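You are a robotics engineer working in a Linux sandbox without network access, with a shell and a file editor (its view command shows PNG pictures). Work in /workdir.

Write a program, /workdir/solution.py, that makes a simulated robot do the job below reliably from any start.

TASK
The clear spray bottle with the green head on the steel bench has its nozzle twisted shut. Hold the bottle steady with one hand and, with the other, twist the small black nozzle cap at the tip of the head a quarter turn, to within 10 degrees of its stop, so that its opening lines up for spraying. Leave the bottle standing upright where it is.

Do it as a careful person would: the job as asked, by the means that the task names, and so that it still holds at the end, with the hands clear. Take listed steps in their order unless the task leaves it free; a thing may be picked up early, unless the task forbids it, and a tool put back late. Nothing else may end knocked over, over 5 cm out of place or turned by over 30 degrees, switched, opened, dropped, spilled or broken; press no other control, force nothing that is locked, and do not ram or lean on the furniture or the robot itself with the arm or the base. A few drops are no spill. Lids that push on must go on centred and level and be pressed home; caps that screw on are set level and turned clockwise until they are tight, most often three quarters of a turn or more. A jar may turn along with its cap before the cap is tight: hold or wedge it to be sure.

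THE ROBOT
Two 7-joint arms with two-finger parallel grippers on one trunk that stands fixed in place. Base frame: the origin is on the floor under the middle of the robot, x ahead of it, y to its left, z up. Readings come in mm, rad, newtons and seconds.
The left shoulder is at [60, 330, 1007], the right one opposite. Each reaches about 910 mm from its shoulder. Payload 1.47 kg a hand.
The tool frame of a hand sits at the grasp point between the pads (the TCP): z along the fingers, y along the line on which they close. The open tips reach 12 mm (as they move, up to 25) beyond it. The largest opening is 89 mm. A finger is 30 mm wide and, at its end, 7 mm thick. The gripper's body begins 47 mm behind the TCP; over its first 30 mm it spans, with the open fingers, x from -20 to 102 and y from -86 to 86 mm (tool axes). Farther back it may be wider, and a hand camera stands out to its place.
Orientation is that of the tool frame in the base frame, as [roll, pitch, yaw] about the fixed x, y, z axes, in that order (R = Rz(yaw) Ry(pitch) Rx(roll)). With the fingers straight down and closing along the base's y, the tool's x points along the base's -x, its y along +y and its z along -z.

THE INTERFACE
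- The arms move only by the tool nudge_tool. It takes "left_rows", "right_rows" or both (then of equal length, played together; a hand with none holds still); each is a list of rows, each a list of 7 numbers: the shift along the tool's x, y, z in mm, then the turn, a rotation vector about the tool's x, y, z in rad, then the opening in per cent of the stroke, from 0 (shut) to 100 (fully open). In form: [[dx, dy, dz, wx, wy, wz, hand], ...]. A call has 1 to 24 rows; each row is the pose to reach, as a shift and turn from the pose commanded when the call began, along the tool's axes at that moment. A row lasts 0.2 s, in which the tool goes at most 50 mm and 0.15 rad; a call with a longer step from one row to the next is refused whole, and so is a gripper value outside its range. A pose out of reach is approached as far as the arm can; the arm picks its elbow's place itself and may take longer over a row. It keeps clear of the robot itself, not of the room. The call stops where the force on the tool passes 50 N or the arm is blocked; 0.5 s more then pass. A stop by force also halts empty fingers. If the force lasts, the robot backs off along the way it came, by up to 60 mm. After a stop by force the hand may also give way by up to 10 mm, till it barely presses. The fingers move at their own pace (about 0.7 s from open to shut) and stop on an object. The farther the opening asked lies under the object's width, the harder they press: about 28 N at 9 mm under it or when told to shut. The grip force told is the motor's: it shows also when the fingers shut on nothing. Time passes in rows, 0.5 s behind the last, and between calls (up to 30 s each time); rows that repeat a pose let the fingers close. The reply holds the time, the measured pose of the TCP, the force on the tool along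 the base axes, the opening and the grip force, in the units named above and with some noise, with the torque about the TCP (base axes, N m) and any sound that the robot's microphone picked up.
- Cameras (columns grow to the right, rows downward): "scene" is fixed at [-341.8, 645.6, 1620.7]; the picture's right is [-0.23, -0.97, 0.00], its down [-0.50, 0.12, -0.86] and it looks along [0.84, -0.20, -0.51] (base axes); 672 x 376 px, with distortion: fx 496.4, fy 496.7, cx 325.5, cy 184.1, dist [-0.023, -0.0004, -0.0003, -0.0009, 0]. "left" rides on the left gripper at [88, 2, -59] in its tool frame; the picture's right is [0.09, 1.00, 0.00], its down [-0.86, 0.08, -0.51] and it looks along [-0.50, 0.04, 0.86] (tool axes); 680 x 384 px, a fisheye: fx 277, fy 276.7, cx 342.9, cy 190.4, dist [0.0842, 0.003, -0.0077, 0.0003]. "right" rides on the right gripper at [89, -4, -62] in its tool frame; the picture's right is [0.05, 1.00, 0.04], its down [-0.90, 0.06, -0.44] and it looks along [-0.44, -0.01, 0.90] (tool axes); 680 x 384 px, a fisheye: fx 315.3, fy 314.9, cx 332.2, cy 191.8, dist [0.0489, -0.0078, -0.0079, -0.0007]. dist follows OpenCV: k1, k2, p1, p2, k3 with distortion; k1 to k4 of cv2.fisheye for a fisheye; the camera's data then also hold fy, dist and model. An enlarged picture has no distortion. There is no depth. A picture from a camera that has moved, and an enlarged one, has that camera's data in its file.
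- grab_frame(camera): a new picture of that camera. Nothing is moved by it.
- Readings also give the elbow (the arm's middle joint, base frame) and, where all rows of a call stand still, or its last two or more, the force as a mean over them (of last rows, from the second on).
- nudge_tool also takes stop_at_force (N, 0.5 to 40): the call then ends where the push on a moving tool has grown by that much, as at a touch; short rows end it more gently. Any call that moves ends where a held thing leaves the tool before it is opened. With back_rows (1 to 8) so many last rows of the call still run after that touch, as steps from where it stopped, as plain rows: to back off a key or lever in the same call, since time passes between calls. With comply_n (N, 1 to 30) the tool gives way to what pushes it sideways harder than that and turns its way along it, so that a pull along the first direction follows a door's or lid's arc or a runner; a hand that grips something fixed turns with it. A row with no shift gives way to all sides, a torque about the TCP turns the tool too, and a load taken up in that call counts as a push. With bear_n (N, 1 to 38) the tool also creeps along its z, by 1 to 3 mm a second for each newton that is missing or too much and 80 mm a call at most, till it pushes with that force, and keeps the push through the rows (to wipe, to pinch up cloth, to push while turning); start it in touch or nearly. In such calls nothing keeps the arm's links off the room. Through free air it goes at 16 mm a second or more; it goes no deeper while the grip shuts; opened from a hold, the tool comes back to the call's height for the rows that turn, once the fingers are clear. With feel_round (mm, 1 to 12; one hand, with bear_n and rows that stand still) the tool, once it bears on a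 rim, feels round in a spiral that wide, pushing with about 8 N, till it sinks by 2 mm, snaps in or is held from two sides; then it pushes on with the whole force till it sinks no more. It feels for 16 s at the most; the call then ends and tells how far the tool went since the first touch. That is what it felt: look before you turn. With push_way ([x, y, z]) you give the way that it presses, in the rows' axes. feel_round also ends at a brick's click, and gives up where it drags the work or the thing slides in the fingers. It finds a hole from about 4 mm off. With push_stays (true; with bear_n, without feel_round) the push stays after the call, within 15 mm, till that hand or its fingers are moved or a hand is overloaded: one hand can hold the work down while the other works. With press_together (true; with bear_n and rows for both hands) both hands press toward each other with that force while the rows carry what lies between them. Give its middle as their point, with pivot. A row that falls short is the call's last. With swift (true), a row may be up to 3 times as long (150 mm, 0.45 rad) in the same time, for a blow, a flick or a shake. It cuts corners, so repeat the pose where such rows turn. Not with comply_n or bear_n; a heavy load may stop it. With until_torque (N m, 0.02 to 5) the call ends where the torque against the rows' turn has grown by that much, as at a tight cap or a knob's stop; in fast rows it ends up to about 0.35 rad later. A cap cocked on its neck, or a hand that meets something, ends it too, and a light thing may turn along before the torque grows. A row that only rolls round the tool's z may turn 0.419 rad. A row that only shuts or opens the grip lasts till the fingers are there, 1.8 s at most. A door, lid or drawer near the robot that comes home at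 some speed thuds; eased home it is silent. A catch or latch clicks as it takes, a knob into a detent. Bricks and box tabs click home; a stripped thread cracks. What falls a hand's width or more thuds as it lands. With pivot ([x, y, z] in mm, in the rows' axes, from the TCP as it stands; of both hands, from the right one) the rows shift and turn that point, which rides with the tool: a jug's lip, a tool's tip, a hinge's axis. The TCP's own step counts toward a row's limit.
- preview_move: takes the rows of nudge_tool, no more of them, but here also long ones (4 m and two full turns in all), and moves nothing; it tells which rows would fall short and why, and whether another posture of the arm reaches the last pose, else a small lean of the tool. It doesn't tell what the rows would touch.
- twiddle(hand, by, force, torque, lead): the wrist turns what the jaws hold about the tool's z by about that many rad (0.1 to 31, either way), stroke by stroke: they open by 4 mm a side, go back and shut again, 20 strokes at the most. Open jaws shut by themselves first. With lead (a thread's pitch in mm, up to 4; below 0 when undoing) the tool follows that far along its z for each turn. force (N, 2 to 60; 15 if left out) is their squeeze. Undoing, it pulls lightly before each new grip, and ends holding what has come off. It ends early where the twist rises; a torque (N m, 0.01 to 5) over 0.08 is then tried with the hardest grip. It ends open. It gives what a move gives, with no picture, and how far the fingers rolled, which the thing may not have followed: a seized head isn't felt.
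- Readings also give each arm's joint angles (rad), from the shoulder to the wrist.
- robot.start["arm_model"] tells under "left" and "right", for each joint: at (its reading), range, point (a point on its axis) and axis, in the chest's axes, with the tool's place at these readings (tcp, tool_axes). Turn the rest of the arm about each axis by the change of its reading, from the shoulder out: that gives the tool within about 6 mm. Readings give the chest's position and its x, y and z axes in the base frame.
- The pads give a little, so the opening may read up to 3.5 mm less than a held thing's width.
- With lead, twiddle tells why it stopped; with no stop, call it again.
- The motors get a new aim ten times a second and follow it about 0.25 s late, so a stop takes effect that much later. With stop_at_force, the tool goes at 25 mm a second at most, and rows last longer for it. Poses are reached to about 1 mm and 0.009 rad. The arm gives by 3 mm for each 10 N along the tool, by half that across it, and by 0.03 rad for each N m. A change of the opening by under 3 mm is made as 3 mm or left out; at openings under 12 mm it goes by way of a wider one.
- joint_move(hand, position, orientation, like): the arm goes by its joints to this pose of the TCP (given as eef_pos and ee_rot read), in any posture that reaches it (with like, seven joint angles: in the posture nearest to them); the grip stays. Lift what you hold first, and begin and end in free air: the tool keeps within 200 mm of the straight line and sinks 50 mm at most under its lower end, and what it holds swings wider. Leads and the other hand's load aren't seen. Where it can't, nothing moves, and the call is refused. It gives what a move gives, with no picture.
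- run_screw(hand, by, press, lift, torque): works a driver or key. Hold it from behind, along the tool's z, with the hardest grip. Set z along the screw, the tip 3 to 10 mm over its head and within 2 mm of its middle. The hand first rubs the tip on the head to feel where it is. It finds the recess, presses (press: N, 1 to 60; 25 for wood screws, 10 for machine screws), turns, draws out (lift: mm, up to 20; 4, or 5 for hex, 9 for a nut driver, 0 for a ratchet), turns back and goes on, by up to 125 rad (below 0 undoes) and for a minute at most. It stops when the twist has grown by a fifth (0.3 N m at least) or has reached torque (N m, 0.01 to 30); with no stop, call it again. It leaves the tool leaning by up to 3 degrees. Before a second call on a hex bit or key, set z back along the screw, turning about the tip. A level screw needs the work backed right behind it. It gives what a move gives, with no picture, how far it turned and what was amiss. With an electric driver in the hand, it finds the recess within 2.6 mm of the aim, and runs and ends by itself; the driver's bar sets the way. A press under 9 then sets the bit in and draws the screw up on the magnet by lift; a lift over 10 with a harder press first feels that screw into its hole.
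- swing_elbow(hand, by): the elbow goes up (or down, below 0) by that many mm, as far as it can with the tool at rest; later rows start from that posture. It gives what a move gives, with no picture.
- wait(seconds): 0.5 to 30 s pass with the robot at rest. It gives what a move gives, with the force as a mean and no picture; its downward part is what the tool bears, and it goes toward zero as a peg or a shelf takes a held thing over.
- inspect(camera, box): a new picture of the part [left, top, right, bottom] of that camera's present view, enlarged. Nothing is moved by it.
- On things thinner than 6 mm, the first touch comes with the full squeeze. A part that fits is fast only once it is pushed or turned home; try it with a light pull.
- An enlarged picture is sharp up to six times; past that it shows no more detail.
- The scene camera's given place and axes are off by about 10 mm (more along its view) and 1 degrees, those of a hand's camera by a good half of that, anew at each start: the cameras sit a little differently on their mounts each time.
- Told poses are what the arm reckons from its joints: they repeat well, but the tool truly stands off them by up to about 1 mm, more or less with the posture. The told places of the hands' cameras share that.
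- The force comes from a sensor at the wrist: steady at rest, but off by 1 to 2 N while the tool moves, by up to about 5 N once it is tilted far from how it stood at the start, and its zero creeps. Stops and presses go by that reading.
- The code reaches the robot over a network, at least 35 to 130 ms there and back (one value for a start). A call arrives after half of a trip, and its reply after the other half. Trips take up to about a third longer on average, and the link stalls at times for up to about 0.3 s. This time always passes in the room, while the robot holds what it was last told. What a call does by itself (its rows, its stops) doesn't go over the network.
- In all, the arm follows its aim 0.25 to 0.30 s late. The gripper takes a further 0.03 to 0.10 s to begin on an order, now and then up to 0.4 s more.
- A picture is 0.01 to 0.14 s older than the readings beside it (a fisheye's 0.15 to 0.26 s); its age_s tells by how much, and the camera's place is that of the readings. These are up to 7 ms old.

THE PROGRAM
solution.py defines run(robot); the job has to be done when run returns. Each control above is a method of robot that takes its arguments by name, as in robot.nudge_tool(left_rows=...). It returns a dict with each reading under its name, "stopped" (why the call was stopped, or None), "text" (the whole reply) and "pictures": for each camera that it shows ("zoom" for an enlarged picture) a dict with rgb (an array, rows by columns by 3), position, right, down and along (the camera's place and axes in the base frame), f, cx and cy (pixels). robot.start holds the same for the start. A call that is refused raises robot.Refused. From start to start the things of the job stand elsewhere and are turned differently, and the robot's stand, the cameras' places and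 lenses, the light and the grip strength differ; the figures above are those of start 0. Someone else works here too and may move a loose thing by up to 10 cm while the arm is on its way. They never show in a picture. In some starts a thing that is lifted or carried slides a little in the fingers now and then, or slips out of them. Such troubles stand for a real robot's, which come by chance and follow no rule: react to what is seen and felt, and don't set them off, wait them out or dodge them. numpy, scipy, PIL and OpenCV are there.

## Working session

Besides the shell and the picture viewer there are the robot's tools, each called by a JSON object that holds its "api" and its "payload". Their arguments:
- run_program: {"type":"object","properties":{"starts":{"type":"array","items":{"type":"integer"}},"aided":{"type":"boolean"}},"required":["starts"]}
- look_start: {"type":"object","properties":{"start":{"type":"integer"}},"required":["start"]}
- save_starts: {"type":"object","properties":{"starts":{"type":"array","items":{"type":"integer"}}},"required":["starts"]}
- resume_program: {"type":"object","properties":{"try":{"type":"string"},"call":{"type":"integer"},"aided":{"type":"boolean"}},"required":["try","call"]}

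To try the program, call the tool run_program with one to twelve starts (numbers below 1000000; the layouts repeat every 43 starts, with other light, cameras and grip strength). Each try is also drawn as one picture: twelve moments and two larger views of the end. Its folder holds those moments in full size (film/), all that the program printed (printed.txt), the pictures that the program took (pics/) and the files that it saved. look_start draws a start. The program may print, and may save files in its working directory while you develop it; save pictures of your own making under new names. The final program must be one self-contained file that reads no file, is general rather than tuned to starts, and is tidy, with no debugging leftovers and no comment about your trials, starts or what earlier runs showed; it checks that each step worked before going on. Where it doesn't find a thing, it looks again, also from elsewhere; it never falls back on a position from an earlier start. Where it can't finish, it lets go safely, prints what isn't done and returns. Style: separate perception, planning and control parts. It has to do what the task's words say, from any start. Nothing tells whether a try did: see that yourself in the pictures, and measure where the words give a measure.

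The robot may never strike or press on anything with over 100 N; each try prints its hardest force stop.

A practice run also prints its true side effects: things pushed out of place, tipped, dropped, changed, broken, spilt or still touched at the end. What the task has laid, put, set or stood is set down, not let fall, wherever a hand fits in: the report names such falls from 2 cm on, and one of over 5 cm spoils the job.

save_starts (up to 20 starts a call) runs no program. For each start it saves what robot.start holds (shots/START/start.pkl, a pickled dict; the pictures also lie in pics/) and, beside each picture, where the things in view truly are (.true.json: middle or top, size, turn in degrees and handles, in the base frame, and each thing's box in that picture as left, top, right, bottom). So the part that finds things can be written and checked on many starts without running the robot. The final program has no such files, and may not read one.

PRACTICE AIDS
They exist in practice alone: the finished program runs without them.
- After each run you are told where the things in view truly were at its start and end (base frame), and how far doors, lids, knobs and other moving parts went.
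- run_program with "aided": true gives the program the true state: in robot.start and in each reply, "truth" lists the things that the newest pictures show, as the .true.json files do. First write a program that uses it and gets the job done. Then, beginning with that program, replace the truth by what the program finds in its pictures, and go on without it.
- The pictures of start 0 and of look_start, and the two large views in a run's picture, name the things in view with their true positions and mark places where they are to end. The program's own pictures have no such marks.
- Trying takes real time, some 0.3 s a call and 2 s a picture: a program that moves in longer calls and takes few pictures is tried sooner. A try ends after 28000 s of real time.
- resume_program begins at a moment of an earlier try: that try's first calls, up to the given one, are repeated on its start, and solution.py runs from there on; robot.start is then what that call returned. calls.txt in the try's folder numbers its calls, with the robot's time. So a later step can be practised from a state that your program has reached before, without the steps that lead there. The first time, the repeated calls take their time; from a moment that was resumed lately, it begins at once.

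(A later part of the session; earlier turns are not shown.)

```bash
cd /workdir/runs; grep -v "^> \|view\|locate" 018_start49/dbg.txt | grep -B3 -A3 "Trying\|HOLDS" | cut -c1-170 | head -70; echo; grep -v "^> travel\|view\|locate" 018_start60/dbg.txt | sed -n '/HOLDS/,$p' | cut -c1-170
```

```text
   follow right t 29.0 [393.1, -387.0, 1323.8] F [0.5, -0.1, -0.6] Fo [0.4, -0.5, 2.0] tw 0.02 op 89.0 0.2  err 1.1 0.002
   follow right t 30.9 [365.6, -421.8, 1305.6] F [0.3, -0.3, -0.3] Fo [0.3, -0.7, 1.8] tw -0.00 op 89.0 0.0  err 1.0 0.008
  TRAVEL right cost 0.07 [ 0.24 -1.22 -0.64  2.47  0.8   0.82 -1.21] dev 0.01
  HOLDS 3.9s [('right', 0.92, 'dip 4 turn 0')]
   follow right t 40.7 [507.7, -375.2, 1269.9] F [0.2, -0.4, -0.6] Fo [0.5, -0.8, 1.9] tw -0.01 op 89.0 0.0  err 1.2 0.008
   swing_elbow right t 41.9 [508.0, -375.3, 1269.9] F [0.4, 0.0, -0.2] Fo [0.6, -0.4, 2.0] tw -0.00 op 89.0 0.0  
   follow right t 45.5 [651.1, -290.1, 1206.1] F [0.4, -0.9, -0.1] Fo [0.1, -0.5, 2.3] tw -0.00 op 89.0 0.1  err 2.0 0.004
--
   follow right t 55.8 [753.7, -190.9, 1009.5] F [0.4, -0.2, -0.4] Fo [0.6, -0.7, 1.8] tw 0.01 op 89.0 0.1  err 0.2 0.002
  TRAVEL right cost 0.92 [ 0.32  0.6  -0.5   1.71  2.02  1.32 -2.22] dev 0.07
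   follow right t 59.2 [778.8, -153.7, 950.3] F [-2.3, -1.7, 5.3] Fo [0.7, -0.6, 2.2] tw -0.30 op 89.0 0.1  err 4.7 0.005
Trying again: the right hand was held up (stopped in row 1 (right hand): the force on the tool changed by as much as was asked; the commanded pose now lies on the row's l
   grip right t 63.4 [780.1, -153.2, 949.7] F [0.5, -0.1, 0.2] Fo [0.4, -0.7, 2.1] tw -0.01 op 89.0 0.1  
   grip right t 64.6 [780.1, -153.2, 949.7] F [0.4, 0.0, 0.2] Fo [0.3, -0.6, 1.8] tw -0.01 op 89.0 0.0  
   follow right t 66.3 [754.1, -190.7, 1009.2] F [0.6, -0.2, -0.5] Fo [0.1, -0.3, 1.6] tw 0.01 op 89.0 0.0  err 0.5 0.007
--
   follow right t 78.5 [514.5, -190.7, 1248.2] F [0.1, 0.1, -0.6] Fo [0.1, -0.9, 3.3] tw 0.04 op 89.0 0.1  err 0.9 0.010
   follow right t 80.7 [441.1, -296.3, 1334.1] F [0.2, -0.4, -0.2] Fo [0.4, -1.2, 3.3] tw 0.01 op 89.0 0.1  err 2.1 0.010
  TRAVEL right cost 0.08 [ 0.28 -0.65 -0.42  1.96  0.72  1.23 -2.34] dev 0.01
  HOLDS 3.1s [('right', 0.87, 'dip 4 turn 0')]
   follow right t 90.0 [572.0, -247.3, 1243.1] F [0.3, -0.2, -0.3] Fo [0.2, -1.0, 3.2] tw 0.02 op 89.0 0.0  err 0.7 0.004
   follow right t 93.1 [630.9, -197.8, 1169.3] F [0.3, -0.3, -0.1] Fo [0.4, -1.1, 3.5] tw 0.00 op 89.0 0.1  err 0.3 0.008
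   follow right t 96.2 [663.9, -174.4, 1108.1] F [0.2, -0.4, -0.2] Fo [0.5, -1.1, 3.2] tw 0.03 op 89.0 0.0  err 0.5 0.006
--
   follow right t 102.7 [753.3, -192.8, 1009.2] F [0.1, -0.5, -0.3] Fo [0.4, -1.3, 3.2] tw 0.03 op 89.0 0.0  err 0.6 0.007
  TRAVEL right cost 0.87 [ 0.18  0.59 -0.33  1.69  1.94  1.28 -2.25] dev 0.03
   follow right t 106.1 [777.2, -155.4, 949.5] F [-2.1, -2.1, 5.5] Fo [0.1, -1.0, 3.5] tw -0.28 op 89.0 0.1  err 4.7 0.016
Trying again: the right hand was held up (stopped in row 1 (right hand): the force on the tool changed by as much as was asked; the commanded pose now lies on the row's l
   grip right t 110.4 [779.8, -151.4, 949.7] F [0.7, -0.4, -0.3] Fo [0.6, -1.3, 3.7] tw 0.02 op 89.0 0.1  
   grip right t 111.6 [779.8, -151.4, 949.7] F [0.5, -0.6, -0.4] Fo [0.4, -1.1, 3.5] tw 0.02 op 89.0 0.1  
   follow right t 114.1 [753.9, -192.5, 1008.3] F [0.6, -0.4, -0.3] Fo [0.3, -1.2, 3.5] tw 0.03 op 89.0 0.1  err 1.1 0.003
--
   follow right t 126.8 [558.0, -144.6, 1273.1] F [0.5, -0.5, -0.6] Fo [0.4, -0.7, 1.9] tw 0.02 op 89.0 0.2  err 0.5 0.004
   follow right t 128.7 [443.4, -184.0, 1378.7] F [0.8, -0.3, -0.6] Fo [0.5, -0.5, 1.6] tw -0.00 op 89.0 0.0  err 0.6 0.006
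  TRAVEL right cost 0.08 [ 0.39 -0.49 -0.13  1.63  0.28  1.26 -2.07] dev 0.01
  HOLDS 3.3s [('right', 0.85, 'dip 4 turn 0')]
   follow right t 138.0 [568.4, -131.8, 1250.8] F [0.5, -0.3, -0.2] Fo [0.3, -0.4, 2.1] tw 0.01 op 89.0 0.0  err 1.3 0.007
   follow right t 141.2 [625.2, -118.4, 1199.0] F [0.0, -0.3, -0.1] Fo [0.7, -0.4, 2.0] tw 0.02 op 89.0 0.1  err 0.2 0.004
   follow right t 144.6 [666.3, -126.9, 1163.2] F [0.5, -0.4, -0.2] Fo [0.5, -0.3, 1.7] tw 0.03 op 89.0 0.1  err 0.4 0.004
   follow right t 148.9 [752.0, -191.9, 1008.5] F [0.3, -0.3, -0.5] Fo [-0.1, -0.5, 2.0] tw 0.02 op 89.0 0.1  err 0.9 0.003
  TRAVEL right cost 0.85 [ 0.11  0.56 -0.23  1.7   1.92  1.22 -2.27] dev 0.03
   follow right t 152.2 [777.7, -154.3, 949.8] F [-1.6, -1.4, 4.7] Fo [0.1, -0.2, 2.2] tw -0.28 op 89.0 0.0  err 4.7 0.011
Trying again: the right hand was held up (stopped in row 2 (right hand): the force on the tool changed by as much as was asked; the commanded pose now lies on the row's l
   grip right t 156.6 [781.6, -148.6, 949.2] F [-0.8, 0.9, -0.9] Fo [0.1, -0.4, 1.9] tw 0.06 op 88.3 0.1  
   grip right t 157.8 [781.6, -148.7, 949.3] F [-1.1, 1.0, -0.9] Fo [0.3, -0.4, 2.2] tw 0.07 op 88.3 0.1  
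   follow right t 160.4 [753.5, -191.0, 1007.9] F [0.3, -0.5, -0.3] Fo [0.1, -0.4, 2.1] tw 0.02 op 89.0 0.0  err 1.8 0.006
--
   follow right t 172.3 [558.0, -254.7, 1286.4] F [-0.1, -0.3, 0.0] Fo [0.5, -0.9, 3.9] tw 0.03 op 89.0 0.0  err 1.3 0.003
   follow right t 173.9 [440.7, -294.5, 1332.8] F [0.2, -0.3, -0.1] Fo [0.0, -1.2, 3.7] tw 0.02 op 89.0 0.1  err 0.7 0.003
  TRAVEL right cost 0.07 [ 0.05 -0.6  -0.3   1.95  0.84  1.31 -2.41] dev 0.01
  HOLDS 3.7s [('right', 0.86, 'dip 4 turn 0')]
   follow right t 183.2 [566.5, -227.2, 1240.1] F [-0.2, -0.5, 0.4] Fo [0.2, -1.0, 4.0] tw 0.02 op 89.0 0.0  err 1.7 0.003
   follow right t 187.3 [651.4, -203.9, 1183.3] F [0.3, -0.2, -0.2] Fo [0.3, -1.0, 4.0] tw 0.03 op 89.0 0.0  err 1.3 0.006
   follow right t 190.1 [685.9, -204.7, 1152.1] F [0.5, -0.6, 0.1] Fo [-0.1, -1.1, 3.9] tw 0.03 op 89.0 0.1  err 1.3 0.008
--
   follow right t 196.5 [753.4, -191.6, 1008.3] F [0.5, -0.4, -0.6] Fo [0.0, -0.8, 3.4] tw 0.02 op 89.0 0.1  err 1.2 0.010
  TRAVEL right cost 0.86 [ 0.1   0.57 -0.23  1.68  1.91  1.24 -2.27] dev 0.02
   follow right t 199.7 [777.8, -156.4, 949.9] F [-0.5, -2.6, 6.1] Fo [0.4, -0.9, 3.7] tw -0.36 op 89.0 0.0  err 5.9 0.012
Trying again: the right hand was held up (stopped in row 1 (right hand): the force on the tool changed by as much as was asked; the commanded pose now lies on the row's l
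   grip right t 204.6 [779.3, -154.9, 949.3] F [0.0, -0.4, 1.3] Fo [0.4, -1.0, 3.4] tw -0.07 op 89.0 0.0  
   grip right t 205.9 [779.2, -154.8, 949.1] F [0.3, -0.1, 2.0] Fo [0.2, -0.9, 3.6] tw -0.13 op 89.0 0.0  
   follow right t 207.7 [753.2, -193.2, 1007.6] F [0.2, -0.7, -0.3] Fo [0.1, -0.8, 3.5] tw 0.03 op 89.0 0.0  err 0.9 0.008
--
   follow right t 221.3 [551.4, -126.7, 1263.7] F [0.3, -0.4, -0.1] Fo [0.3, -0.4, 2.4] tw 0.02 op 89.0 0.2  err 0.4 0.003
   follow right t 223.4 [443.7, -183.8, 1378.3] F [0.1, -0.2, -0.5] Fo [0.1, -0.6, 2.2] tw 0.00 op 89.0 0.1  err 0.7 0.005
  TRAVEL right cost 0.08 [ 0.23 -0.48 -0.04  1.63  0.37  1.29 -2.13] dev 0.01
  HOLDS 3.7s [('right', 0.83, 'dip 4 turn 0')]
   follow right t 232.8 [561.2, -132.8, 1266.9] F [0.6, -0.1, -0.7] Fo [0.5, -0.4, 2.3] tw 0.02 op 89.0 0.2  err 0.7 0.005
   follow right t 236.4 [619.1, -122.3, 1195.7] F [-0.2, -0.3, -1.1] Fo [0.5, -0.6, 2.0] tw 0.02 op 89.0 0.0  err 0.8 0.003
   follow right t 239.5 [660.5, -127.7, 1147.9] F [0.2, -0.5, -0.1] Fo [0.1, -0.6, 2.2] tw 0.02 op 89.0 0.1  err 0.7 0.007

  HOLDS 4.0s [('left', 1.38, 'dip 20 turn 0'), ('right', 3.61, 'dip 28 turn 0')]
> take_hold
   follow left t 55.7 [392.4, 17.7, 1318.3] F [0.1, 0.4, -0.1] Fo [0.1, -0.4, -0.1] tw -0.01 op 88.7 0.0  err 0.8 0.007
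   follow left t 59.7 [398.7, -40.3, 1313.1] F [0.1, 0.3, -0.1] Fo [-0.3, -0.1, -0.3] tw -0.01 op 88.7 0.1  err 1.0 0.003
   follow left t 63.9 [328.2, 61.4, 1377.8] F [0.2, 0.3, 0.1] Fo [0.1, -0.4, 0.2] tw 0.02 op 88.7 0.1  err 1.2 0.004
   swing_elbow left t 65.2 [327.6, 60.8, 1378.0] F [-0.1, 0.0, 0.2] Fo [-0.2, -0.3, -0.1] tw 0.03 op 88.7 0.1  
PREVIEW left hand would fall short: row 3, 4, 5 (row 3: the arm would meet the robot's body; short by 36.0 mm and 0.052 rad; another posture of the arm reaches the last p
Trying again: the left hand cannot go the planned way.
> let_go
> let_go
> survey
   follow left t 70.3 [344.7, 126.9, 1303.8] F [-0.2, 0.1, 0.0] Fo [-0.1, -0.1, 0.0] tw 0.01 op 88.7 0.1  err 0.7 0.007
   follow left t 72.6 [355.6, 182.9, 1304.6] F [0.2, -0.1, -0.2] Fo [-0.3, -0.1, -0.3] tw -0.05 op 88.7 0.0  err 0.5 0.003
   follow left t 74.8 [372.3, 212.4, 1310.6] F [0.2, 0.1, -0.3] Fo [-0.2, -0.4, -0.4] tw -0.09 op 88.7 0.1  err 0.4 0.002
  TRAVEL left cost 0.08 [ 0.79 -0.61 -0.87  2.11  1.17  1.68 -2.07] dev 0.01
   follow right t 78.9 [338.3, -257.1, 1302.9] F [-0.1, -0.2, 0.1] Fo [0.1, 0.4, -0.1] tw -0.03 op 88.7 0.1  err 0.3 0.005
   follow right t 80.3 [339.3, -228.7, 1315.8] F [-0.2, -0.3, -0.5] Fo [0.0, 0.5, -0.3] tw -0.02 op 88.7 0.0  err 0.9 0.008
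   follow right t 81.8 [335.4, -197.9, 1322.0] F [-0.1, -0.7, 0.0] Fo [0.3, 0.4, -0.2] tw -0.01 op 88.7 0.1  err 0.6 0.003
  TRAVEL right cost 0.04 [ 0.15 -0.7   0.02  1.78  0.33  1.57 -0.83] dev 0.01
  HOLDS 4.2s [('left', 1.12, 'dip 20 turn 0')]
> take_hold
   follow left t 92.0 [282.6, 73.6, 1266.6] F [0.3, 0.1, 0.0] Fo [-0.5, -0.1, -0.2] tw -0.02 op 88.7 0.1  err 1.2 0.003
   follow left t 96.9 [219.6, -26.2, 1260.2] F [0.5, 0.2, -0.1] Fo [-0.2, 0.0, -0.1] tw 0.02 op 88.7 0.1  err 0.7 0.006
   swing_elbow left t 97.9 [218.9, -26.6, 1260.4] F [0.1, 0.0, 0.0] Fo [-0.3, -0.5, -0.1] tw 0.02 op 88.7 0.0  
   follow left t 100.4 [217.9, -44.6, 1257.3] F [0.4, 0.1, -0.2] Fo [-0.4, -0.4, -0.4] tw 0.01 op 88.7 0.0  err 1.1 0.003
   follow left t 103.6 [221.9, -119.9, 1214.7] F [-0.2, -0.1, 0.1] Fo [-0.1, -0.1, -0.1] tw 0.02 op 88.7 0.0  err 0.9 0.004
   follow left t 107.7 [268.3, -199.5, 1100.0] F [0.7, 0.4, 0.2] Fo [-0.2, -0.2, -0.4] tw 0.02 op 88.7 0.0  err 0.8 0.007
   swing_elbow left t 109.3 [267.8, -199.5, 1099.8] F [0.2, 0.0, -0.3] Fo [-0.1, -0.1, 0.1] tw 0.02 op 88.7 0.1  
  TRAVEL left cost 1.12 [ 0.74  1.23  1.76  1.59 -2.41  2.58 -1.34] dev 2.48
   follow left t 112.3 [308.1, -191.7, 1059.2] F [-0.4, -0.5, -0.6] Fo [-0.3, -0.5, -0.1] tw 0.01 op 88.7 0.1  err 1.1 0.002
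   follow left t 117.5 [378.5, -177.8, 1034.3] F [0.1, -0.1, -0.2] Fo [0.0, -0.1, 0.1] tw 0.01 op 88.7 0.1  err 0.5 0.001
   grip left t 120.6 [378.3, -177.8, 1034.3] F [0.0, 0.0, -0.3] Fo [-0.1, -0.2, -0.1] tw 0.01 op 60.0 0.1  
   grip left t 122.0 [378.3, -177.8, 1034.3] F [0.2, 0.0, -0.3] Fo [-0.2, 0.0, 0.1] tw 0.00 op 50.0 0.0  
   grip left t 123.9 [377.9, -177.8, 1034.4] F [-0.2, -0.1, -0.2] Fo [0.0, -0.3, 0.1] tw 0.02 op 42.4 9.3  
   grip left t 125.3 [378.2, -178.5, 1034.2] F [-0.4, 0.4, -0.2] Fo [0.0, -0.1, -0.1] tw 0.04 op 41.6 15.9  
   forget
> carry
> twist_cap
> face_cap
Trying again: the right hand cannot get to the cap.
> leave_cap
> let_go
   follow right t 128.5 [327.4, -271.0, 1327.0] F [0.1, -0.2, 0.1] Fo [-0.2, 0.0, -0.2] tw -0.02 op 88.7 0.0  err 0.4 0.008
   follow right t 130.4 [318.4, -310.2, 1349.5] F [0.1, 0.1, 0.0] Fo [-0.1, 0.1, -0.1] tw -0.02 op 88.7 0.1  err 0.9 0.004
   follow right t 132.0 [293.4, -377.5, 1335.8] F [0.2, -0.1, 0.5] Fo [-0.1, 0.1, -0.1] tw -0.03 op 88.7 0.0  err 1.0 0.006
  TRAVEL right cost 0.05 [-0.27 -0.96 -0.37  2.08  0.72  1.54  0.09] dev 0.01
   grip right t 134.3 [293.4, -377.3, 1336.1] F [0.2, -0.4, 0.1] Fo [-0.2, 0.1, -0.2] tw -0.03 op 88.7 0.0  
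> twist_cap
> face_cap
Trying again: the right hand cannot get to the cap.
> leave_cap
> let_go
   follow right t 137.9 [317.9, -345.5, 1360.3] F [-0.2, -0.8, -0.1] Fo [-0.2, -0.1, -0.1] tw -0.03 op 88.7 0.0  err 0.4 0.006
   follow right t 139.7 [334.5, -257.6, 1343.7] F [0.5, -0.7, -0.2] Fo [-0.3, -0.1, -0.1] tw -0.02 op 88.7 0.1  err 0.8 0.006
   follow right t 141.6 [336.7, -198.7, 1321.8] F [-0.3, -0.3, -0.2] Fo [-0.3, 0.0, -0.1] tw -0.02 op 88.7 0.0  err 1.1 0.010
  TRAVEL right cost 0.05 [ 0.13 -0.69  0.03  1.77  0.34  1.59 -0.86] dev 0.01
   grip right t 143.8 [336.7, -198.7, 1321.8] F [0.1, -0.3, -0.1] Fo [-0.3, 0.0, -0.1] tw -0.01 op 88.7 0.2  
> twist_cap
> face_cap
Not done: twisting the nozzle open (the right hand cannot get to the cap).
> leave_cap
> let_go
   follow right t 147.1 [357.6, -324.2, 1308.9] F [0.1, 0.0, 0.0] Fo [-0.2, -0.1, 0.0] tw -0.02 op 88.7 0.0  err 0.8 0.004
   follow right t 148.9 [325.4, -350.0, 1326.9] F [0.1, 0.5, 0.1] Fo [-0.2, 0.3, 0.0] tw -0.03 op 88.7 0.0  err 1.4 0.003
   follow right t 150.8 [292.4, -378.5, 1336.5] F [0.0, -0.1, -0.2] Fo [-0.1, 0.0, -0.1] tw -0.02 op 88.7 0.1  err 0.9 0.006
  TRAVEL right cost 0.05 [-0.3  -0.95 -0.36  2.08  0.74  1.56  0.07] dev 0.01
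   grip right t 153.0 [292.7, -378.4, 1336.4] F [0.2, -0.1, -0.6] Fo [-0.2, -0.1, 0.0] tw -0.02 op 88.7 0.1  
> carry
> leave_bottle
> let_go
   grip left t 154.4 [378.2, -178.5, 1034.3] F [0.2, 0.0, -0.2] Fo [0.2, -0.4, -0.4] tw 0.00 op 52.8 0.0  
   grip left t 156.0 [378.2, -178.5, 1034.3] F [0.2, 0.0, -0.2] Fo [0.1, -0.1, -0.3] tw 0.01 op 88.7 0.1  
PREVIEW left hand would fall short: row 4 (row 4: the arm would meet the other arm; short by 5.0 mm and 0.0 rad; another posture of the arm reaches the last pose) [[0.44,
Not done: taking the hand off the bottle (the left hand cannot go the planned way).
> check_bottle
```

View /workdir/runs/018_start49/film.png

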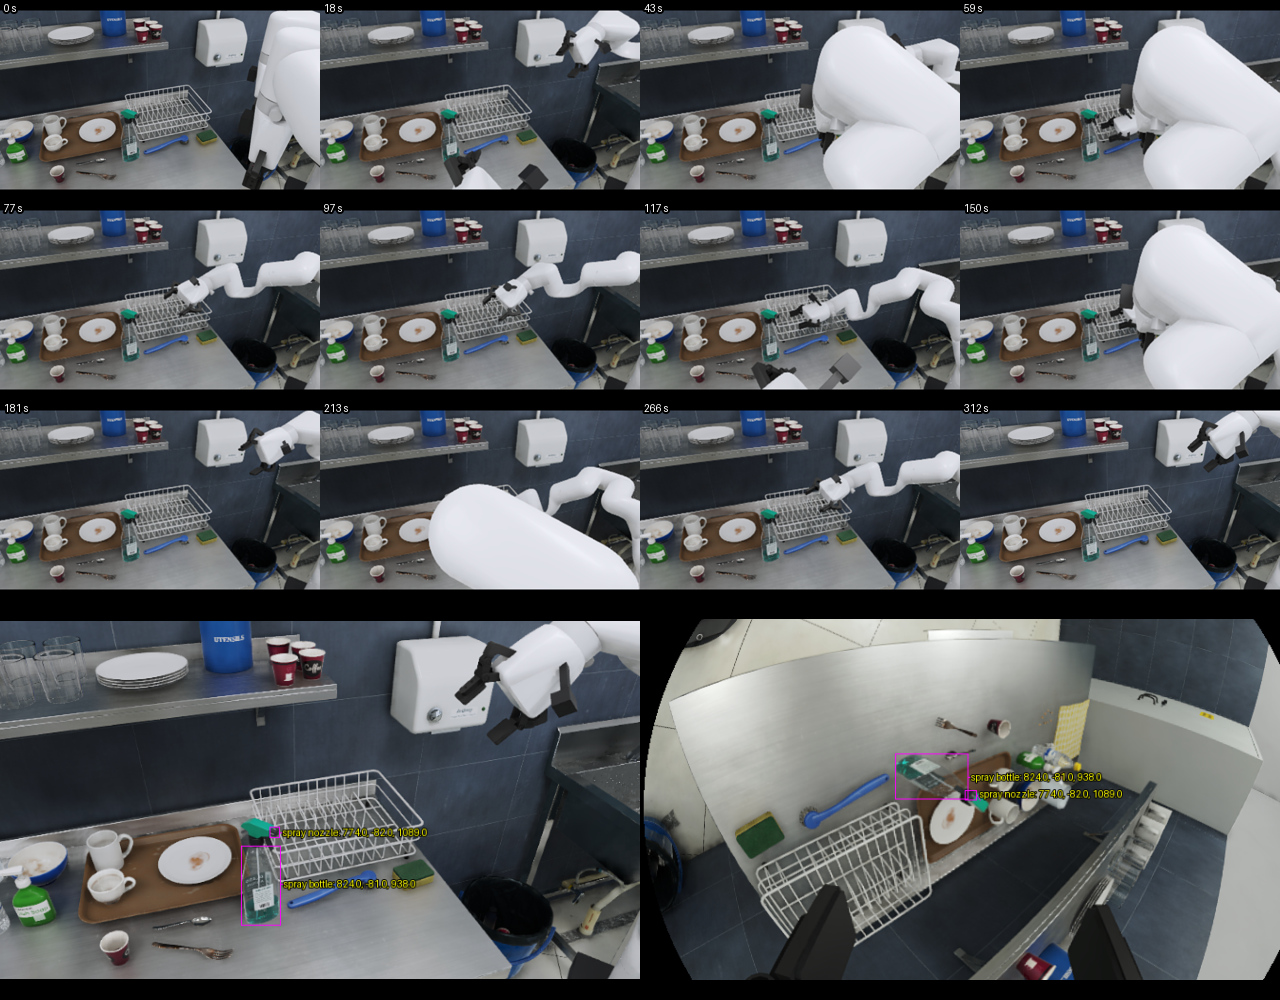

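View /workdir/runs/018_start60/film.png

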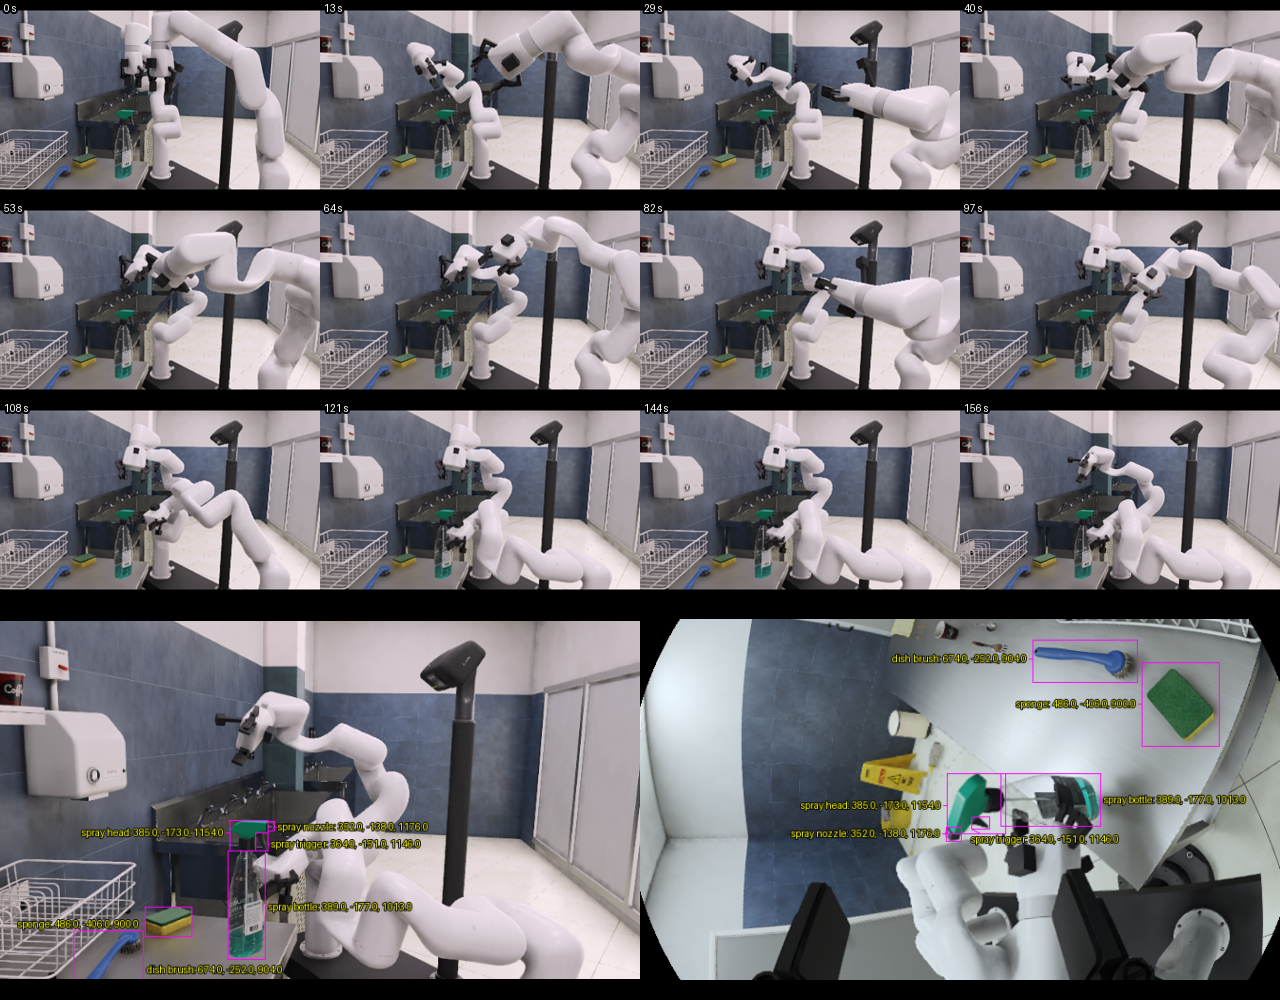

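```bash
cd /workdir/dev && wc -l p_*.py && cat p_head.py p_plan.py
```

```text
    0 p_bottle.py
  350 p_ctl.py
   63 p_dbg.py
  179 p_eyes.py
   85 p_head.py
  256 p_perc.py
  247 p_perc_old.py
  384 p_plan.py
 1564 total
"""Twist the nozzle cap of a spray bottle open while the other hand holds the bottle.

Lengths are in mm and angles in rad, in the robot's base frame unless told otherwise.
A pose is a 4 x 4 matrix.
"""
from dataclasses import dataclass, replace
from itertools import product

import cv2
import numpy as np
from scipy.ndimage import gaussian_filter1d
from scipy.optimize import least_squares
from scipy.spatial.distance import cdist
from scipy.spatial.transform import Rotation, Slerp

DEG = np.pi / 180
UP = np.array([0.0, 0.0, 1.0])
HANDS = ("left", "right")
CAMERAS = HANDS + ("scene",)
OTHER = {"left": "right", "right": "left"}
SIDE = {"left": 1, "right": -1}


class Trouble(Exception):
    """A step did not work."""


# ---------------------------------------------------------------------------------------------
# Geometry
# ---------------------------------------------------------------------------------------------

def unit(vectors):
    return vectors / np.linalg.norm(vectors, axis=-1, keepdims=True)


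def wrapped(angle):
    return (angle + np.pi) % (2 * np.pi) - np.pi


def rotation(vector):
    return Rotation.from_rotvec(vector).as_matrix()


def turn_vector(axes):
    return Rotation.from_matrix(axes).as_rotvec()


def pose_of(position, axes):
    pose = np.tile(np.eye(4), np.shape(axes)[:-2] + (1, 1))
    pose[..., :3, :3], pose[..., :3, 3] = axes, position
    return pose


def tool_pose(reading, hand):
    return pose_of(reading[f"{hand}_eef_pos"], Rotation.from_euler("xyz", reading[f"{hand}_ee_rot"]).as_matrix())


def pointing(position, heading, dip, roll):
    """The pose whose z has this heading and dip; at roll 0 its x (a hand's camera) is on top."""
    ahead = np.array([[0.0, 0.0, 1.0], [0.0, -1.0, 0.0], [1.0, 0.0, 0.0]])
    return pose_of(position, rotation(heading * UP) @ rotation([0, dip, 0]) @ ahead @ rotation(roll * UP))


def advanced(pose, distance=0.0, roll=0.0):
    """The pose moved along, and rolled about, its own z."""
    return pose @ pose_of(distance * UP, rotation(roll * UP))


def apart(first, second):
    """The distance and the angle between two poses."""
    step = np.linalg.inv(first) @ second
    return np.linalg.norm(step[:3, 3]), np.linalg.norm(turn_vector(step[:3, :3]))


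def roll_between(first, second):
    return turn_vector(first[:3, :3].T @ second[:3, :3])[2]


def interpolate(poses, knots, at):
    """Poses on the straight ways between the given ones, which lie at the knots."""
    poses = np.asarray(poses)
    positions = np.column_stack([np.interp(at, knots, poses[:, i, 3]) for i in range(3)])
    return pose_of(positions, Slerp(knots, Rotation.from_matrix(poses[:, :3, :3]))(at).as_matrix())


# ---------------------------------------------------------------------------------------------
# Planning
# ---------------------------------------------------------------------------------------------

BODY_TO_NOZZLE = 123.7 * DEG
HOLD_SHORT = 12.0
FINGER_REACH = 25.0
HOLD_STYLES = [(135, 28 * DEG, np.pi), (135, 20 * DEG, np.pi), (135, 10 * DEG, np.pi), (122, 4 * DEG, 0.0)]
TWIST_STYLES = [(-90 * DEG, 90 * DEG), (0.0, 90 * DEG), (90 * DEG, 180 * DEG)]
HAND_BALLS = np.array([(0, 0, -247, 50), (0, 0, -190, 45), (0, 0, -140, 45), (0, 0, -100, 45),
                       (0, 50, -60, 25), (0, -50, -60, 25), (0, 35, -25, 20), (0, -35, -25, 20),
                       (0, 0, 5, 22), (88, 0, -60, 24)], float)
ARM_RADII = [65, 85, 62, 62, 78, 58, 55, 55, 55, 65]
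BALL_RADII = np.r_[ARM_RADII, HAND_BALLS[:, 3]]
SHOULDER, UPPER_ARM, FOREARM, HAND = slice(0, 2), slice(0, 4), slice(4, 12), slice(12, None)
WRIST_BACK, WRIST_ASIDE, WRIST_REACH = 247.0, 76.0, 640.0


class Arm:
    """One arm's kinematics; each method works on a batch of postures."""

    def __init__(self, start, hand):
        self.hand = hand
        model = start["arm_model"][hand]
        chest = pose_of(start["chest position"], np.transpose(start["chest axes"]))
        self.zero = np.array(model["at"])
        self.low, self.high = np.transpose(model["range"])
        self.points = np.array(model["point"]) @ chest[:3, :3].T + chest[:3, 3]
        self.axes = unit(np.array(model["axis"]) @ chest[:3, :3].T)
        self.crosses = np.array([np.cross(np.eye(3), axis) for axis in self.axes])
        tool = chest @ pose_of(model["tcp"], np.transpose(model["tool_axes"]))
        self.tool = pose_of(tool[:3, 3], rotation(turn_vector(tool[:3, :3])))

    def forward(self, postures):
        """The tool's poses, a point on each joint's axis, and these axes."""
        turn, shift = np.tile(np.eye(3), (len(postures), 1, 1)), np.zeros(3)
        points, axes = [], []
        for angle, point, axis, cross in zip((postures - self.zero).T[..., None, None],
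                                             self.points, self.axes, self.crosses):
            points.append(turn @ point + shift)
            axes.append(turn @ axis)
            turn = turn @ (np.eye(3) + np.sin(angle) * cross + (1 - np.cos(angle)) * (cross @ cross))
            shift = points[-1] - turn @ point
        return pose_of(shift, turn) @ self.tool, np.stack(points, 1), np.stack(axes, 1)

    def step(self, postures, aims, elbow_heights=None):
        """The least joint motion toward the aims, which is how the robot follows its rows."""
        tools, points, axes = self.forward(postures)
        miss = np.hstack([(aims - tools)[:, :3, 3] / 1000,
                          turn_vector(aims[:, :3, :3] @ tools[:, :3, :3].swapaxes(1, 2))])
        effects = np.concatenate([np.cross(axes, tools[:, None, :3, 3] - points) / 1000, axes], 2)
        inverse = effects @ np.linalg.inv(effects.swapaxes(1, 2) @ effects + 1e-5 * np.eye(6))
        change = (inverse @ miss[..., None])[..., 0]
        lift = np.cross(axes, points[:, 3:4] - points)[..., 2] * (np.arange(7) < 3)
        lift -= (inverse @ (effects.swapaxes(1, 2) @ lift[..., None]))[..., 0]
        slope = np.linalg.norm(lift, axis=1) + 1e-6
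        if elbow_heights is not None:
            change += lift * (np.clip((elbow_heights - points[:, 3, 2]) / slope, -0.25, 0.25) / slope)[:, None]
        change /= np.maximum(1, np.abs(change).max(1, keepdims=True) / 0.4)
        return Step(postures + change, np.linalg.norm(miss, axis=1), 1 / np.linalg.norm(inverse, axis=(1, 2)), slope)

    def elbow_heights(self, postures):
        return self.forward(postures)[1][:, 3, 2]

    def postures_for(self, aims, present, count):
        """Various postures that reach the aims, and for each the index of its aim."""
        seeds = np.random.default_rng(0).uniform(-1, 1, (count, 7)) * [1.4, 1.0, 1.4, 0.3, 2.5, 1.5, 2.5]
        seeds += [present[0] / 2, 0, present[2] / 2, 1.8, 0, 0.3, 0]
        seeds[0] = present
        index = np.repeat(np.arange(len(aims)), count)
        postures = np.tile(seeds, (len(aims), 1))
        for _ in range(25):
            step = self.step(postures, aims[index])
            postures = np.clip(step.postures, self.low + 0.4, self.high - 0.4)
        return postures[step.miss < 0.002], index[step.miss < 0.002]

    def may_reach(self, course, spare=0):
        x, y, z, _ = (np.linalg.inv(course) @ np.r_[self.points[1], 1]).T
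        return np.hypot(np.hypot(x, y) - WRIST_ASIDE, z + WRIST_BACK).max() < WRIST_REACH - spare

    def balls(self, postures):
        """The middles of the balls that stand for the arm and the hand."""
        tools, points, axes = self.forward(postures)
        shoulder, elbow, wrist = points[:, 1], points[:, 3], points[:, 5]
        upper, lower = (axis * np.sign((axis * (elbow - end)).sum(1, keepdims=True))
                        for axis, end in ((axes[:, 2], shoulder), (axes[:, 4], wrist)))
        arm = [shoulder - 130 * UP] + [shoulder + k * upper for k in (0, 100, 200)]
        arm += [elbow] + [wrist + k * lower for k in (280, 210, 140, 70, 0)]
        hand = HAND_BALLS[:, :3] @ tools[:, :3, :3].swapaxes(1, 2) + tools[:, None, :3, 3]
        return np.concatenate([np.stack(arm, 1), hand], 1)


@dataclass
class Step:
    postures: np.ndarray
    miss: np.ndarray
    agility: np.ndarray
    elbow_slope: np.ndarray


def least_gap(balls, others, other_radii):
    """For each posture, the least gap between its balls and the other, fixed ones."""
    gaps = (cdist(balls.reshape(-1, 3), others) - other_radii).min(1)
    return (gaps.reshape(len(balls), -1) - BALL_RADII).min(1)


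def room(value, least, ample):
    return (value - least) / (ample - least)


def arm_room(balls, other_balls):
    return room(least_gap(balls, other_balls, BALL_RADII[:len(other_balls)]), 8, 40)


def cramp(rooms):
    """The cost of little room."""
    return np.where(rooms < 0, np.inf, (1 - np.minimum(rooms, 1)) ** 2)


class Rehearsal:
    """Plays a batch of motions on the arm's model and notes the least room that each leaves."""

    def __init__(self, arm, postures, bottle, other_balls, forgiving):
        """Forgiving allows for as little room as the first postures leave."""
        self.arm, self.postures, self.bottle, self.other_balls = arm, postures, bottle, other_balls
        self.travel, self.rooms = np.zeros(len(postures)), np.inf
        self.note(arm.step(postures, arm.forward(postures)[0]))
        self.allowance = forgiving * np.maximum(0.1 - self.rooms[0], 0)

    def note(self, step, at_bottle=False):
        self.travel += np.where(step.miss < 0.04, np.linalg.norm(step.postures - self.postures, axis=1), np.inf)
        self.postures = step.postures
        balls = self.arm.balls(self.postures)
        own = np.linalg.norm(balls[:, HAND, None] - balls[:, None, UPPER_ARM], axis=3)
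        heights = balls[..., 2] - BALL_RADII - self.bottle.foot[2]
        column = np.array([self.bottle.point(0, 0, -depth) for depth in (25, 80, 140, 200)])
        self.rooms = np.minimum(self.rooms, np.column_stack([
            room(np.minimum(self.postures - self.arm.low, self.arm.high - self.postures).min(1), 0.25, 0.6),
            room(step.agility, 0.02, 0.06),
            room((own - BALL_RADII[HAND, None] - BALL_RADII[UPPER_ARM]).min((1, 2)), 0, 40),
            room(heights[:, FOREARM].min(1), 45, 160),
            room(heights[:, HAND].min(1), 25, 80),
            room(least_gap(balls, column, -np.inf if at_bottle else 55 * self.bottle.scale), 15, 40),
            arm_room(balls, self.other_balls)]))
        return balls

    def follow(self, ways, at_bottle=False):
        """Takes each arm through its poses; gives the places of its balls on the way."""
        return np.stack([self.note(self.arm.step(self.arm.step(self.postures, aims).postures, aims), at_bottle)
                         for aims in ways.swapaxes(0, 1)], 1)

    def swing(self, heights):
        """Swings the elbows to these heights where the side they go to is certain; tells where it did."""
        aims = self.arm.forward(self.postures)[0]
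        steps = [self.arm.step(self.postures, aims)]
        for _ in range(9):
            steps.append(self.arm.step(steps[-1].postures, aims, heights))
        swung = np.abs(self.arm.elbow_heights(self.postures) - heights) > 12
        swung &= np.abs(self.arm.elbow_heights(steps[-1].postures) - heights) < 2
        swung &= (np.min([step.elbow_slope for step in steps], 0) > 8) & (steps[-1].elbow_slope > 25)
        for step in steps[1::2]:
            self.note(self.arm.step(np.where(swung[:, None], step.postures, self.postures), aims))
        return swung

    def keep(self, index):
        self.postures, self.travel, self.rooms = self.postures[index], self.travel[index], self.rooms[index]

    def costs(self):
        return cramp(self.rooms + self.allowance).sum(1) + 0.04 * self.travel


@dataclass
class Route:
    """A posture for the first pose of a course of straight moves, and the arm's balls along that course.

    The way there consists of stretches: poses, and the height to swing the elbow to after them, or None.
    """
    hand: str
    course: list
    posture: np.ndarray
    trace: np.ndarray
    cost: float
    stretches: tuple = ()

    def dearer(self, cost):
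        return replace(self, cost=self.cost + cost)


def straight_moves(course):
    legs = len(course) - 1
    return interpolate(course, range(legs + 1), np.linspace(0, legs, 4 * legs + 1)) if legs else course


def cheapest(routes):
    return sorted((route for route in routes if np.isfinite(route.cost)), key=lambda route: route.cost)


def straying(places, first, last):
    """The cost of ways that swing wide or sag, as unseen things may stand there."""
    lengths = np.linalg.norm(places - first, axis=2) + np.linalg.norm(places - last[:, None], axis=2)
    detour = lengths.max(1) - np.linalg.norm(last - first, axis=1)
    sag = np.minimum(first[2], last[:, 2]) - places[..., 2].min(1)
    return cramp(room(detour, 250, 40)) + cramp(room(sag, 70, 10))


def find_goals(arm, present, courses, bottle, other_balls, variety=120):
    """Postures in which the arm can run any of the courses, as routes that still lack a way there."""
    courses = [course for course in courses if arm.may_reach(course)]
    if not courses:
        return []
    lines = np.array([straight_moves(course) for course in courses])
    postures, index = arm.postures_for(lines[:, 0], present, variety)
    if not len(postures):
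        return []
    rehearsal = Rehearsal(arm, postures, bottle, other_balls, forgiving=False)
    traces = rehearsal.follow(lines[index], at_bottle=True)
    costs = rehearsal.costs() + 0.08 * np.linalg.norm(postures - present, axis=1)
    goals = []
    for goal in cheapest(Route(arm.hand, courses[i], *rest) for i, *rest in zip(index, postures, traces, costs)):
        if all(kept.course is not goal.course or np.abs(kept.posture - goal.posture).max() > 0.2 for kept in goals):
            goals.append(goal)
    return goals


def find_routes(arm, present, goals, bottle, other_balls, count=400):
    """Routes to the goals, the cheapest first. Bent joint moves are tried stretch by stretch; the better go on."""
    if not goals:
        return []
    index, stretches = np.resize(np.arange(min(len(goals), 40)), count), [()] * count
    targets, goal_costs = np.array([goal.posture for goal in goals]), np.array([goal.cost for goal in goals])
    lines = np.array([straight_moves(goal.course) for goal in goals])
    rehearsal = Rehearsal(arm, np.tile(present, (count, 1)), bottle, other_balls, forgiving=True)
    here, strayed, chance = arm.forward(present[None])[0][0, :3, 3], np.zeros(count), np.random.default_rng(0)
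    for remaining in (3, 2, 1):
        begin = rehearsal.postures
        bends = chance.normal(size=begin.shape) * chance.random((count, 1)) * [0.4, 0.3, 0.4, 0.2, 0.7, 0.4, 0.9]
        end = begin + (targets[index] - begin) / remaining + bends * (remaining > 1)
        ways = np.stack([arm.forward(postures)[0] for postures in np.linspace(begin, end, 11)[1:]], 1)
        heights = arm.elbow_heights(end)
        rehearsal.follow(ways)
        swung = rehearsal.swing(heights)
        stretches = [(*earlier, added) for earlier, added in zip(stretches, zip(ways, np.where(swung, heights, None)))]
        strayed = np.maximum(strayed, straying(ways[..., :3, 3], here, lines[index, 0, :3, 3]))
        if remaining > 1:
            to_go = np.linalg.norm(targets[index] - rehearsal.postures, axis=1)
            to_go -= np.linalg.norm(targets[index] - present, axis=1) * (remaining - 1) / 3
            scores = rehearsal.costs() + strayed + goal_costs[index] + 0.5 * to_go
            better = np.resize(np.argsort(scores)[:count // 2], count)
            rehearsal.keep(better)
            index, strayed, stretches = index[better], strayed[better], [stretches[i] for i in better]
    postures, traces = rehearsal.postures, rehearsal.follow(lines[index], at_bottle=True)
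    return cheapest(Route(arm.hand, goals[i].course, *rest)
                    for i, *rest in zip(index, postures, traces, rehearsal.costs() + strayed, stretches))


def hold_courses(bottle, placed):
    carry = placed.stand @ np.linalg.inv(bottle.stand)
    courses = []
    for side, (height, dip, roll) in product((0, np.pi), HOLD_STYLES):
        middle = bottle.foot + height * bottle.scale * UP
        grasp = advanced(pointing(middle, bottle.heading - BODY_TO_NOZZLE + side, dip, roll), -HOLD_SHORT)
        far = advanced(grasp, -120)
        far[2, 3] = middle[2] + 70
        courses.append([far, advanced(grasp, -75), grasp, carry @ grasp])
    return courses


def cap_pose(bottle):
    """The tool's pose, camera on top, with the fingertips on the cap and just short of the head."""
    on_axis = pose_of(bottle.point(HEAD_FRONT, 0, 0), bottle.head[:3, :3]) @ pointing(np.zeros(3), np.pi, 0, 0)
    return advanced(on_axis, -FINGER_REACH - 3)


def twist_courses(bottle):
    courses = []
    for roll, swing in TWIST_STYLES:
        grasp = advanced(cap_pose(bottle), roll=roll)
        courses.append([advanced(grasp, -60, swing), advanced(grasp, -45, swing / 2), advanced(grasp, -30),
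                        grasp, advanced(grasp, roll=100 * DEG)])
    return courses


def viewpoints(hand, mount, target, other_balls):
    """Tool poses high above the bench from which the hand's camera has a free sight of the target."""
    poses = []
    for eye in np.array([(350, 280, 1390), (320, 470, 1390), (350, 150, 1420)]) * [1, SIDE[hand], 1]:
        if (cdist(np.linspace(eye, target, 15)[:-2], other_balls) - BALL_RADII).min() < 20:
            continue
        x, y, z = target - eye
        poses += [pointing(eye, np.arctan2(y, x), np.arctan2(-z, np.hypot(x, y)), roll) @ np.linalg.inv(mount)
                  for roll in np.arange(0, 360, 30) * DEG]
    return poses


def placements():
    """Ways to shift and turn the bottle on the bench, the slightest first."""
    shifts = [np.zeros(3)] + [rotation(heading * DEG * UP) @ [length, 0, 0]
                              for length in (50, 110, 180, 250, 320, 390, 460) for heading in range(0, 360, 15)]
    return sorted(product(shifts, np.arange(-120, 121, 20) * DEG),
                  key=lambda option: np.linalg.norm(option[0]) / 25 + abs(option[1]))


class Planner:
    """Plans from the postures in which the two arms now stand. Each list of routes has the cheapest first."""

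    def __init__(self, arms, postures, bottle):
        self.arms, self.postures, self.bottle = arms, postures, bottle
        self.balls = {hand: arms[hand].balls(postures[hand][None])[0] for hand in HANDS}

    def with_bottle(self, bottle):
        return Planner(self.arms, self.postures, bottle)

    def may_reach(self, hand, courses, spare=0):
        return any(self.arms[hand].may_reach(course, spare) for course in courses)

    def goals(self, hand, courses, other_balls, variety=120):
        return find_goals(self.arms[hand], self.postures[hand], courses, self.bottle, other_balls, variety)

    def routes(self, hand, goals, other_balls):
        return find_routes(self.arms[hand], self.postures[hand], goals, self.bottle, other_balls)

    def through(self, hand, courses, variety=120):
        """Routes through any of the courses while the other arm stays as it is."""
        other_balls = self.balls[OTHER[hand]]
        return self.routes(hand, self.goals(hand, courses, other_balls, variety), other_balls)

    def holds_for_twist(self, holder, turn):
        """Routes to a hold that, with the bottle turned by so much, lets the other hand twist the cap."""
        twister, turned = OTHER[holder], self.with_bottle(self.bottle.shifted(0, turn))
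        courses = hold_courses(self.bottle, turned.bottle)
        twists = self.may_reach(holder, courses) and turned.goals(
            twister, twist_courses(turned.bottle), self.balls[holder][SHOULDER])
        if not twists:
            return []

        def twists_beside(hold):
            rooms = arm_room(np.concatenate([goal.trace for goal in twists]), hold.trace[-1])
            costs = cramp(rooms.reshape(len(twists), -1).min(1))
            return cheapest(goal.dearer(cost) for goal, cost in zip(twists, costs))

        def twist_cost(hold):
            return min((goal.cost for goal in twists_beside(hold)), default=np.inf)

        goals = cheapest(goal.dearer(twist_cost(goal)) for goal in self.goals(holder, courses, self.balls[twister]))
        holds = sorted(self.routes(holder, goals, self.balls[twister]), key=lambda hold: hold.cost + twist_cost(hold))
        for hold in holds[:30:10]:
            for twist in turned.routes(twister, twists_beside(hold), hold.trace[-1]):
                return [hold.dearer(twist.cost)]
        return []

    def holds(self):
        """Routes to a hold for the job; they turn the bottle on its spot only if the arms need that."""
        routes = []
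        for turn in np.array([0, 12, -12, 25, -25, 40, -40]) * DEG:
            penalty = 1.2 + abs(turn) if turn else 0
            if routes and routes[0].cost < penalty + 1:
                break
            routes += [route.dearer(penalty) for hand in HANDS for route in self.holds_for_twist(hand, turn)]
            routes = cheapest(routes)
        return routes

    def moves(self, placed):
        """Routes by which a hand takes the bottle and slides it to this place."""
        return cheapest(route for hand in HANDS for route in self.through(hand, hold_courses(self.bottle, placed)))

    def workplace(self, is_clear):
        """The nearest place for a bottle that the two hands cannot work on where it stands."""
        tries = 0
        for shift, turn in placements():
            placed = self.bottle.shifted(shift, turn)
            holders = [hand for hand in HANDS if self.may_reach(OTHER[hand], twist_courses(placed), 25)
                       and self.may_reach(hand, hold_courses(placed, placed), 25)]
            if not (holders and any(self.may_reach(hand, hold_courses(self.bottle, placed)) for hand in HANDS)
                    and is_clear(shift)):
                continue
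            holds = (route for hand in holders for route in self.with_bottle(placed).holds_for_twist(hand, 0))
            if any(route.cost < 2 for route in holds) and self.moves(placed):
                return placed
            tries += 1
            if tries == 40:
                break
        raise Trouble("the two hands cannot both reach the bottle")
```

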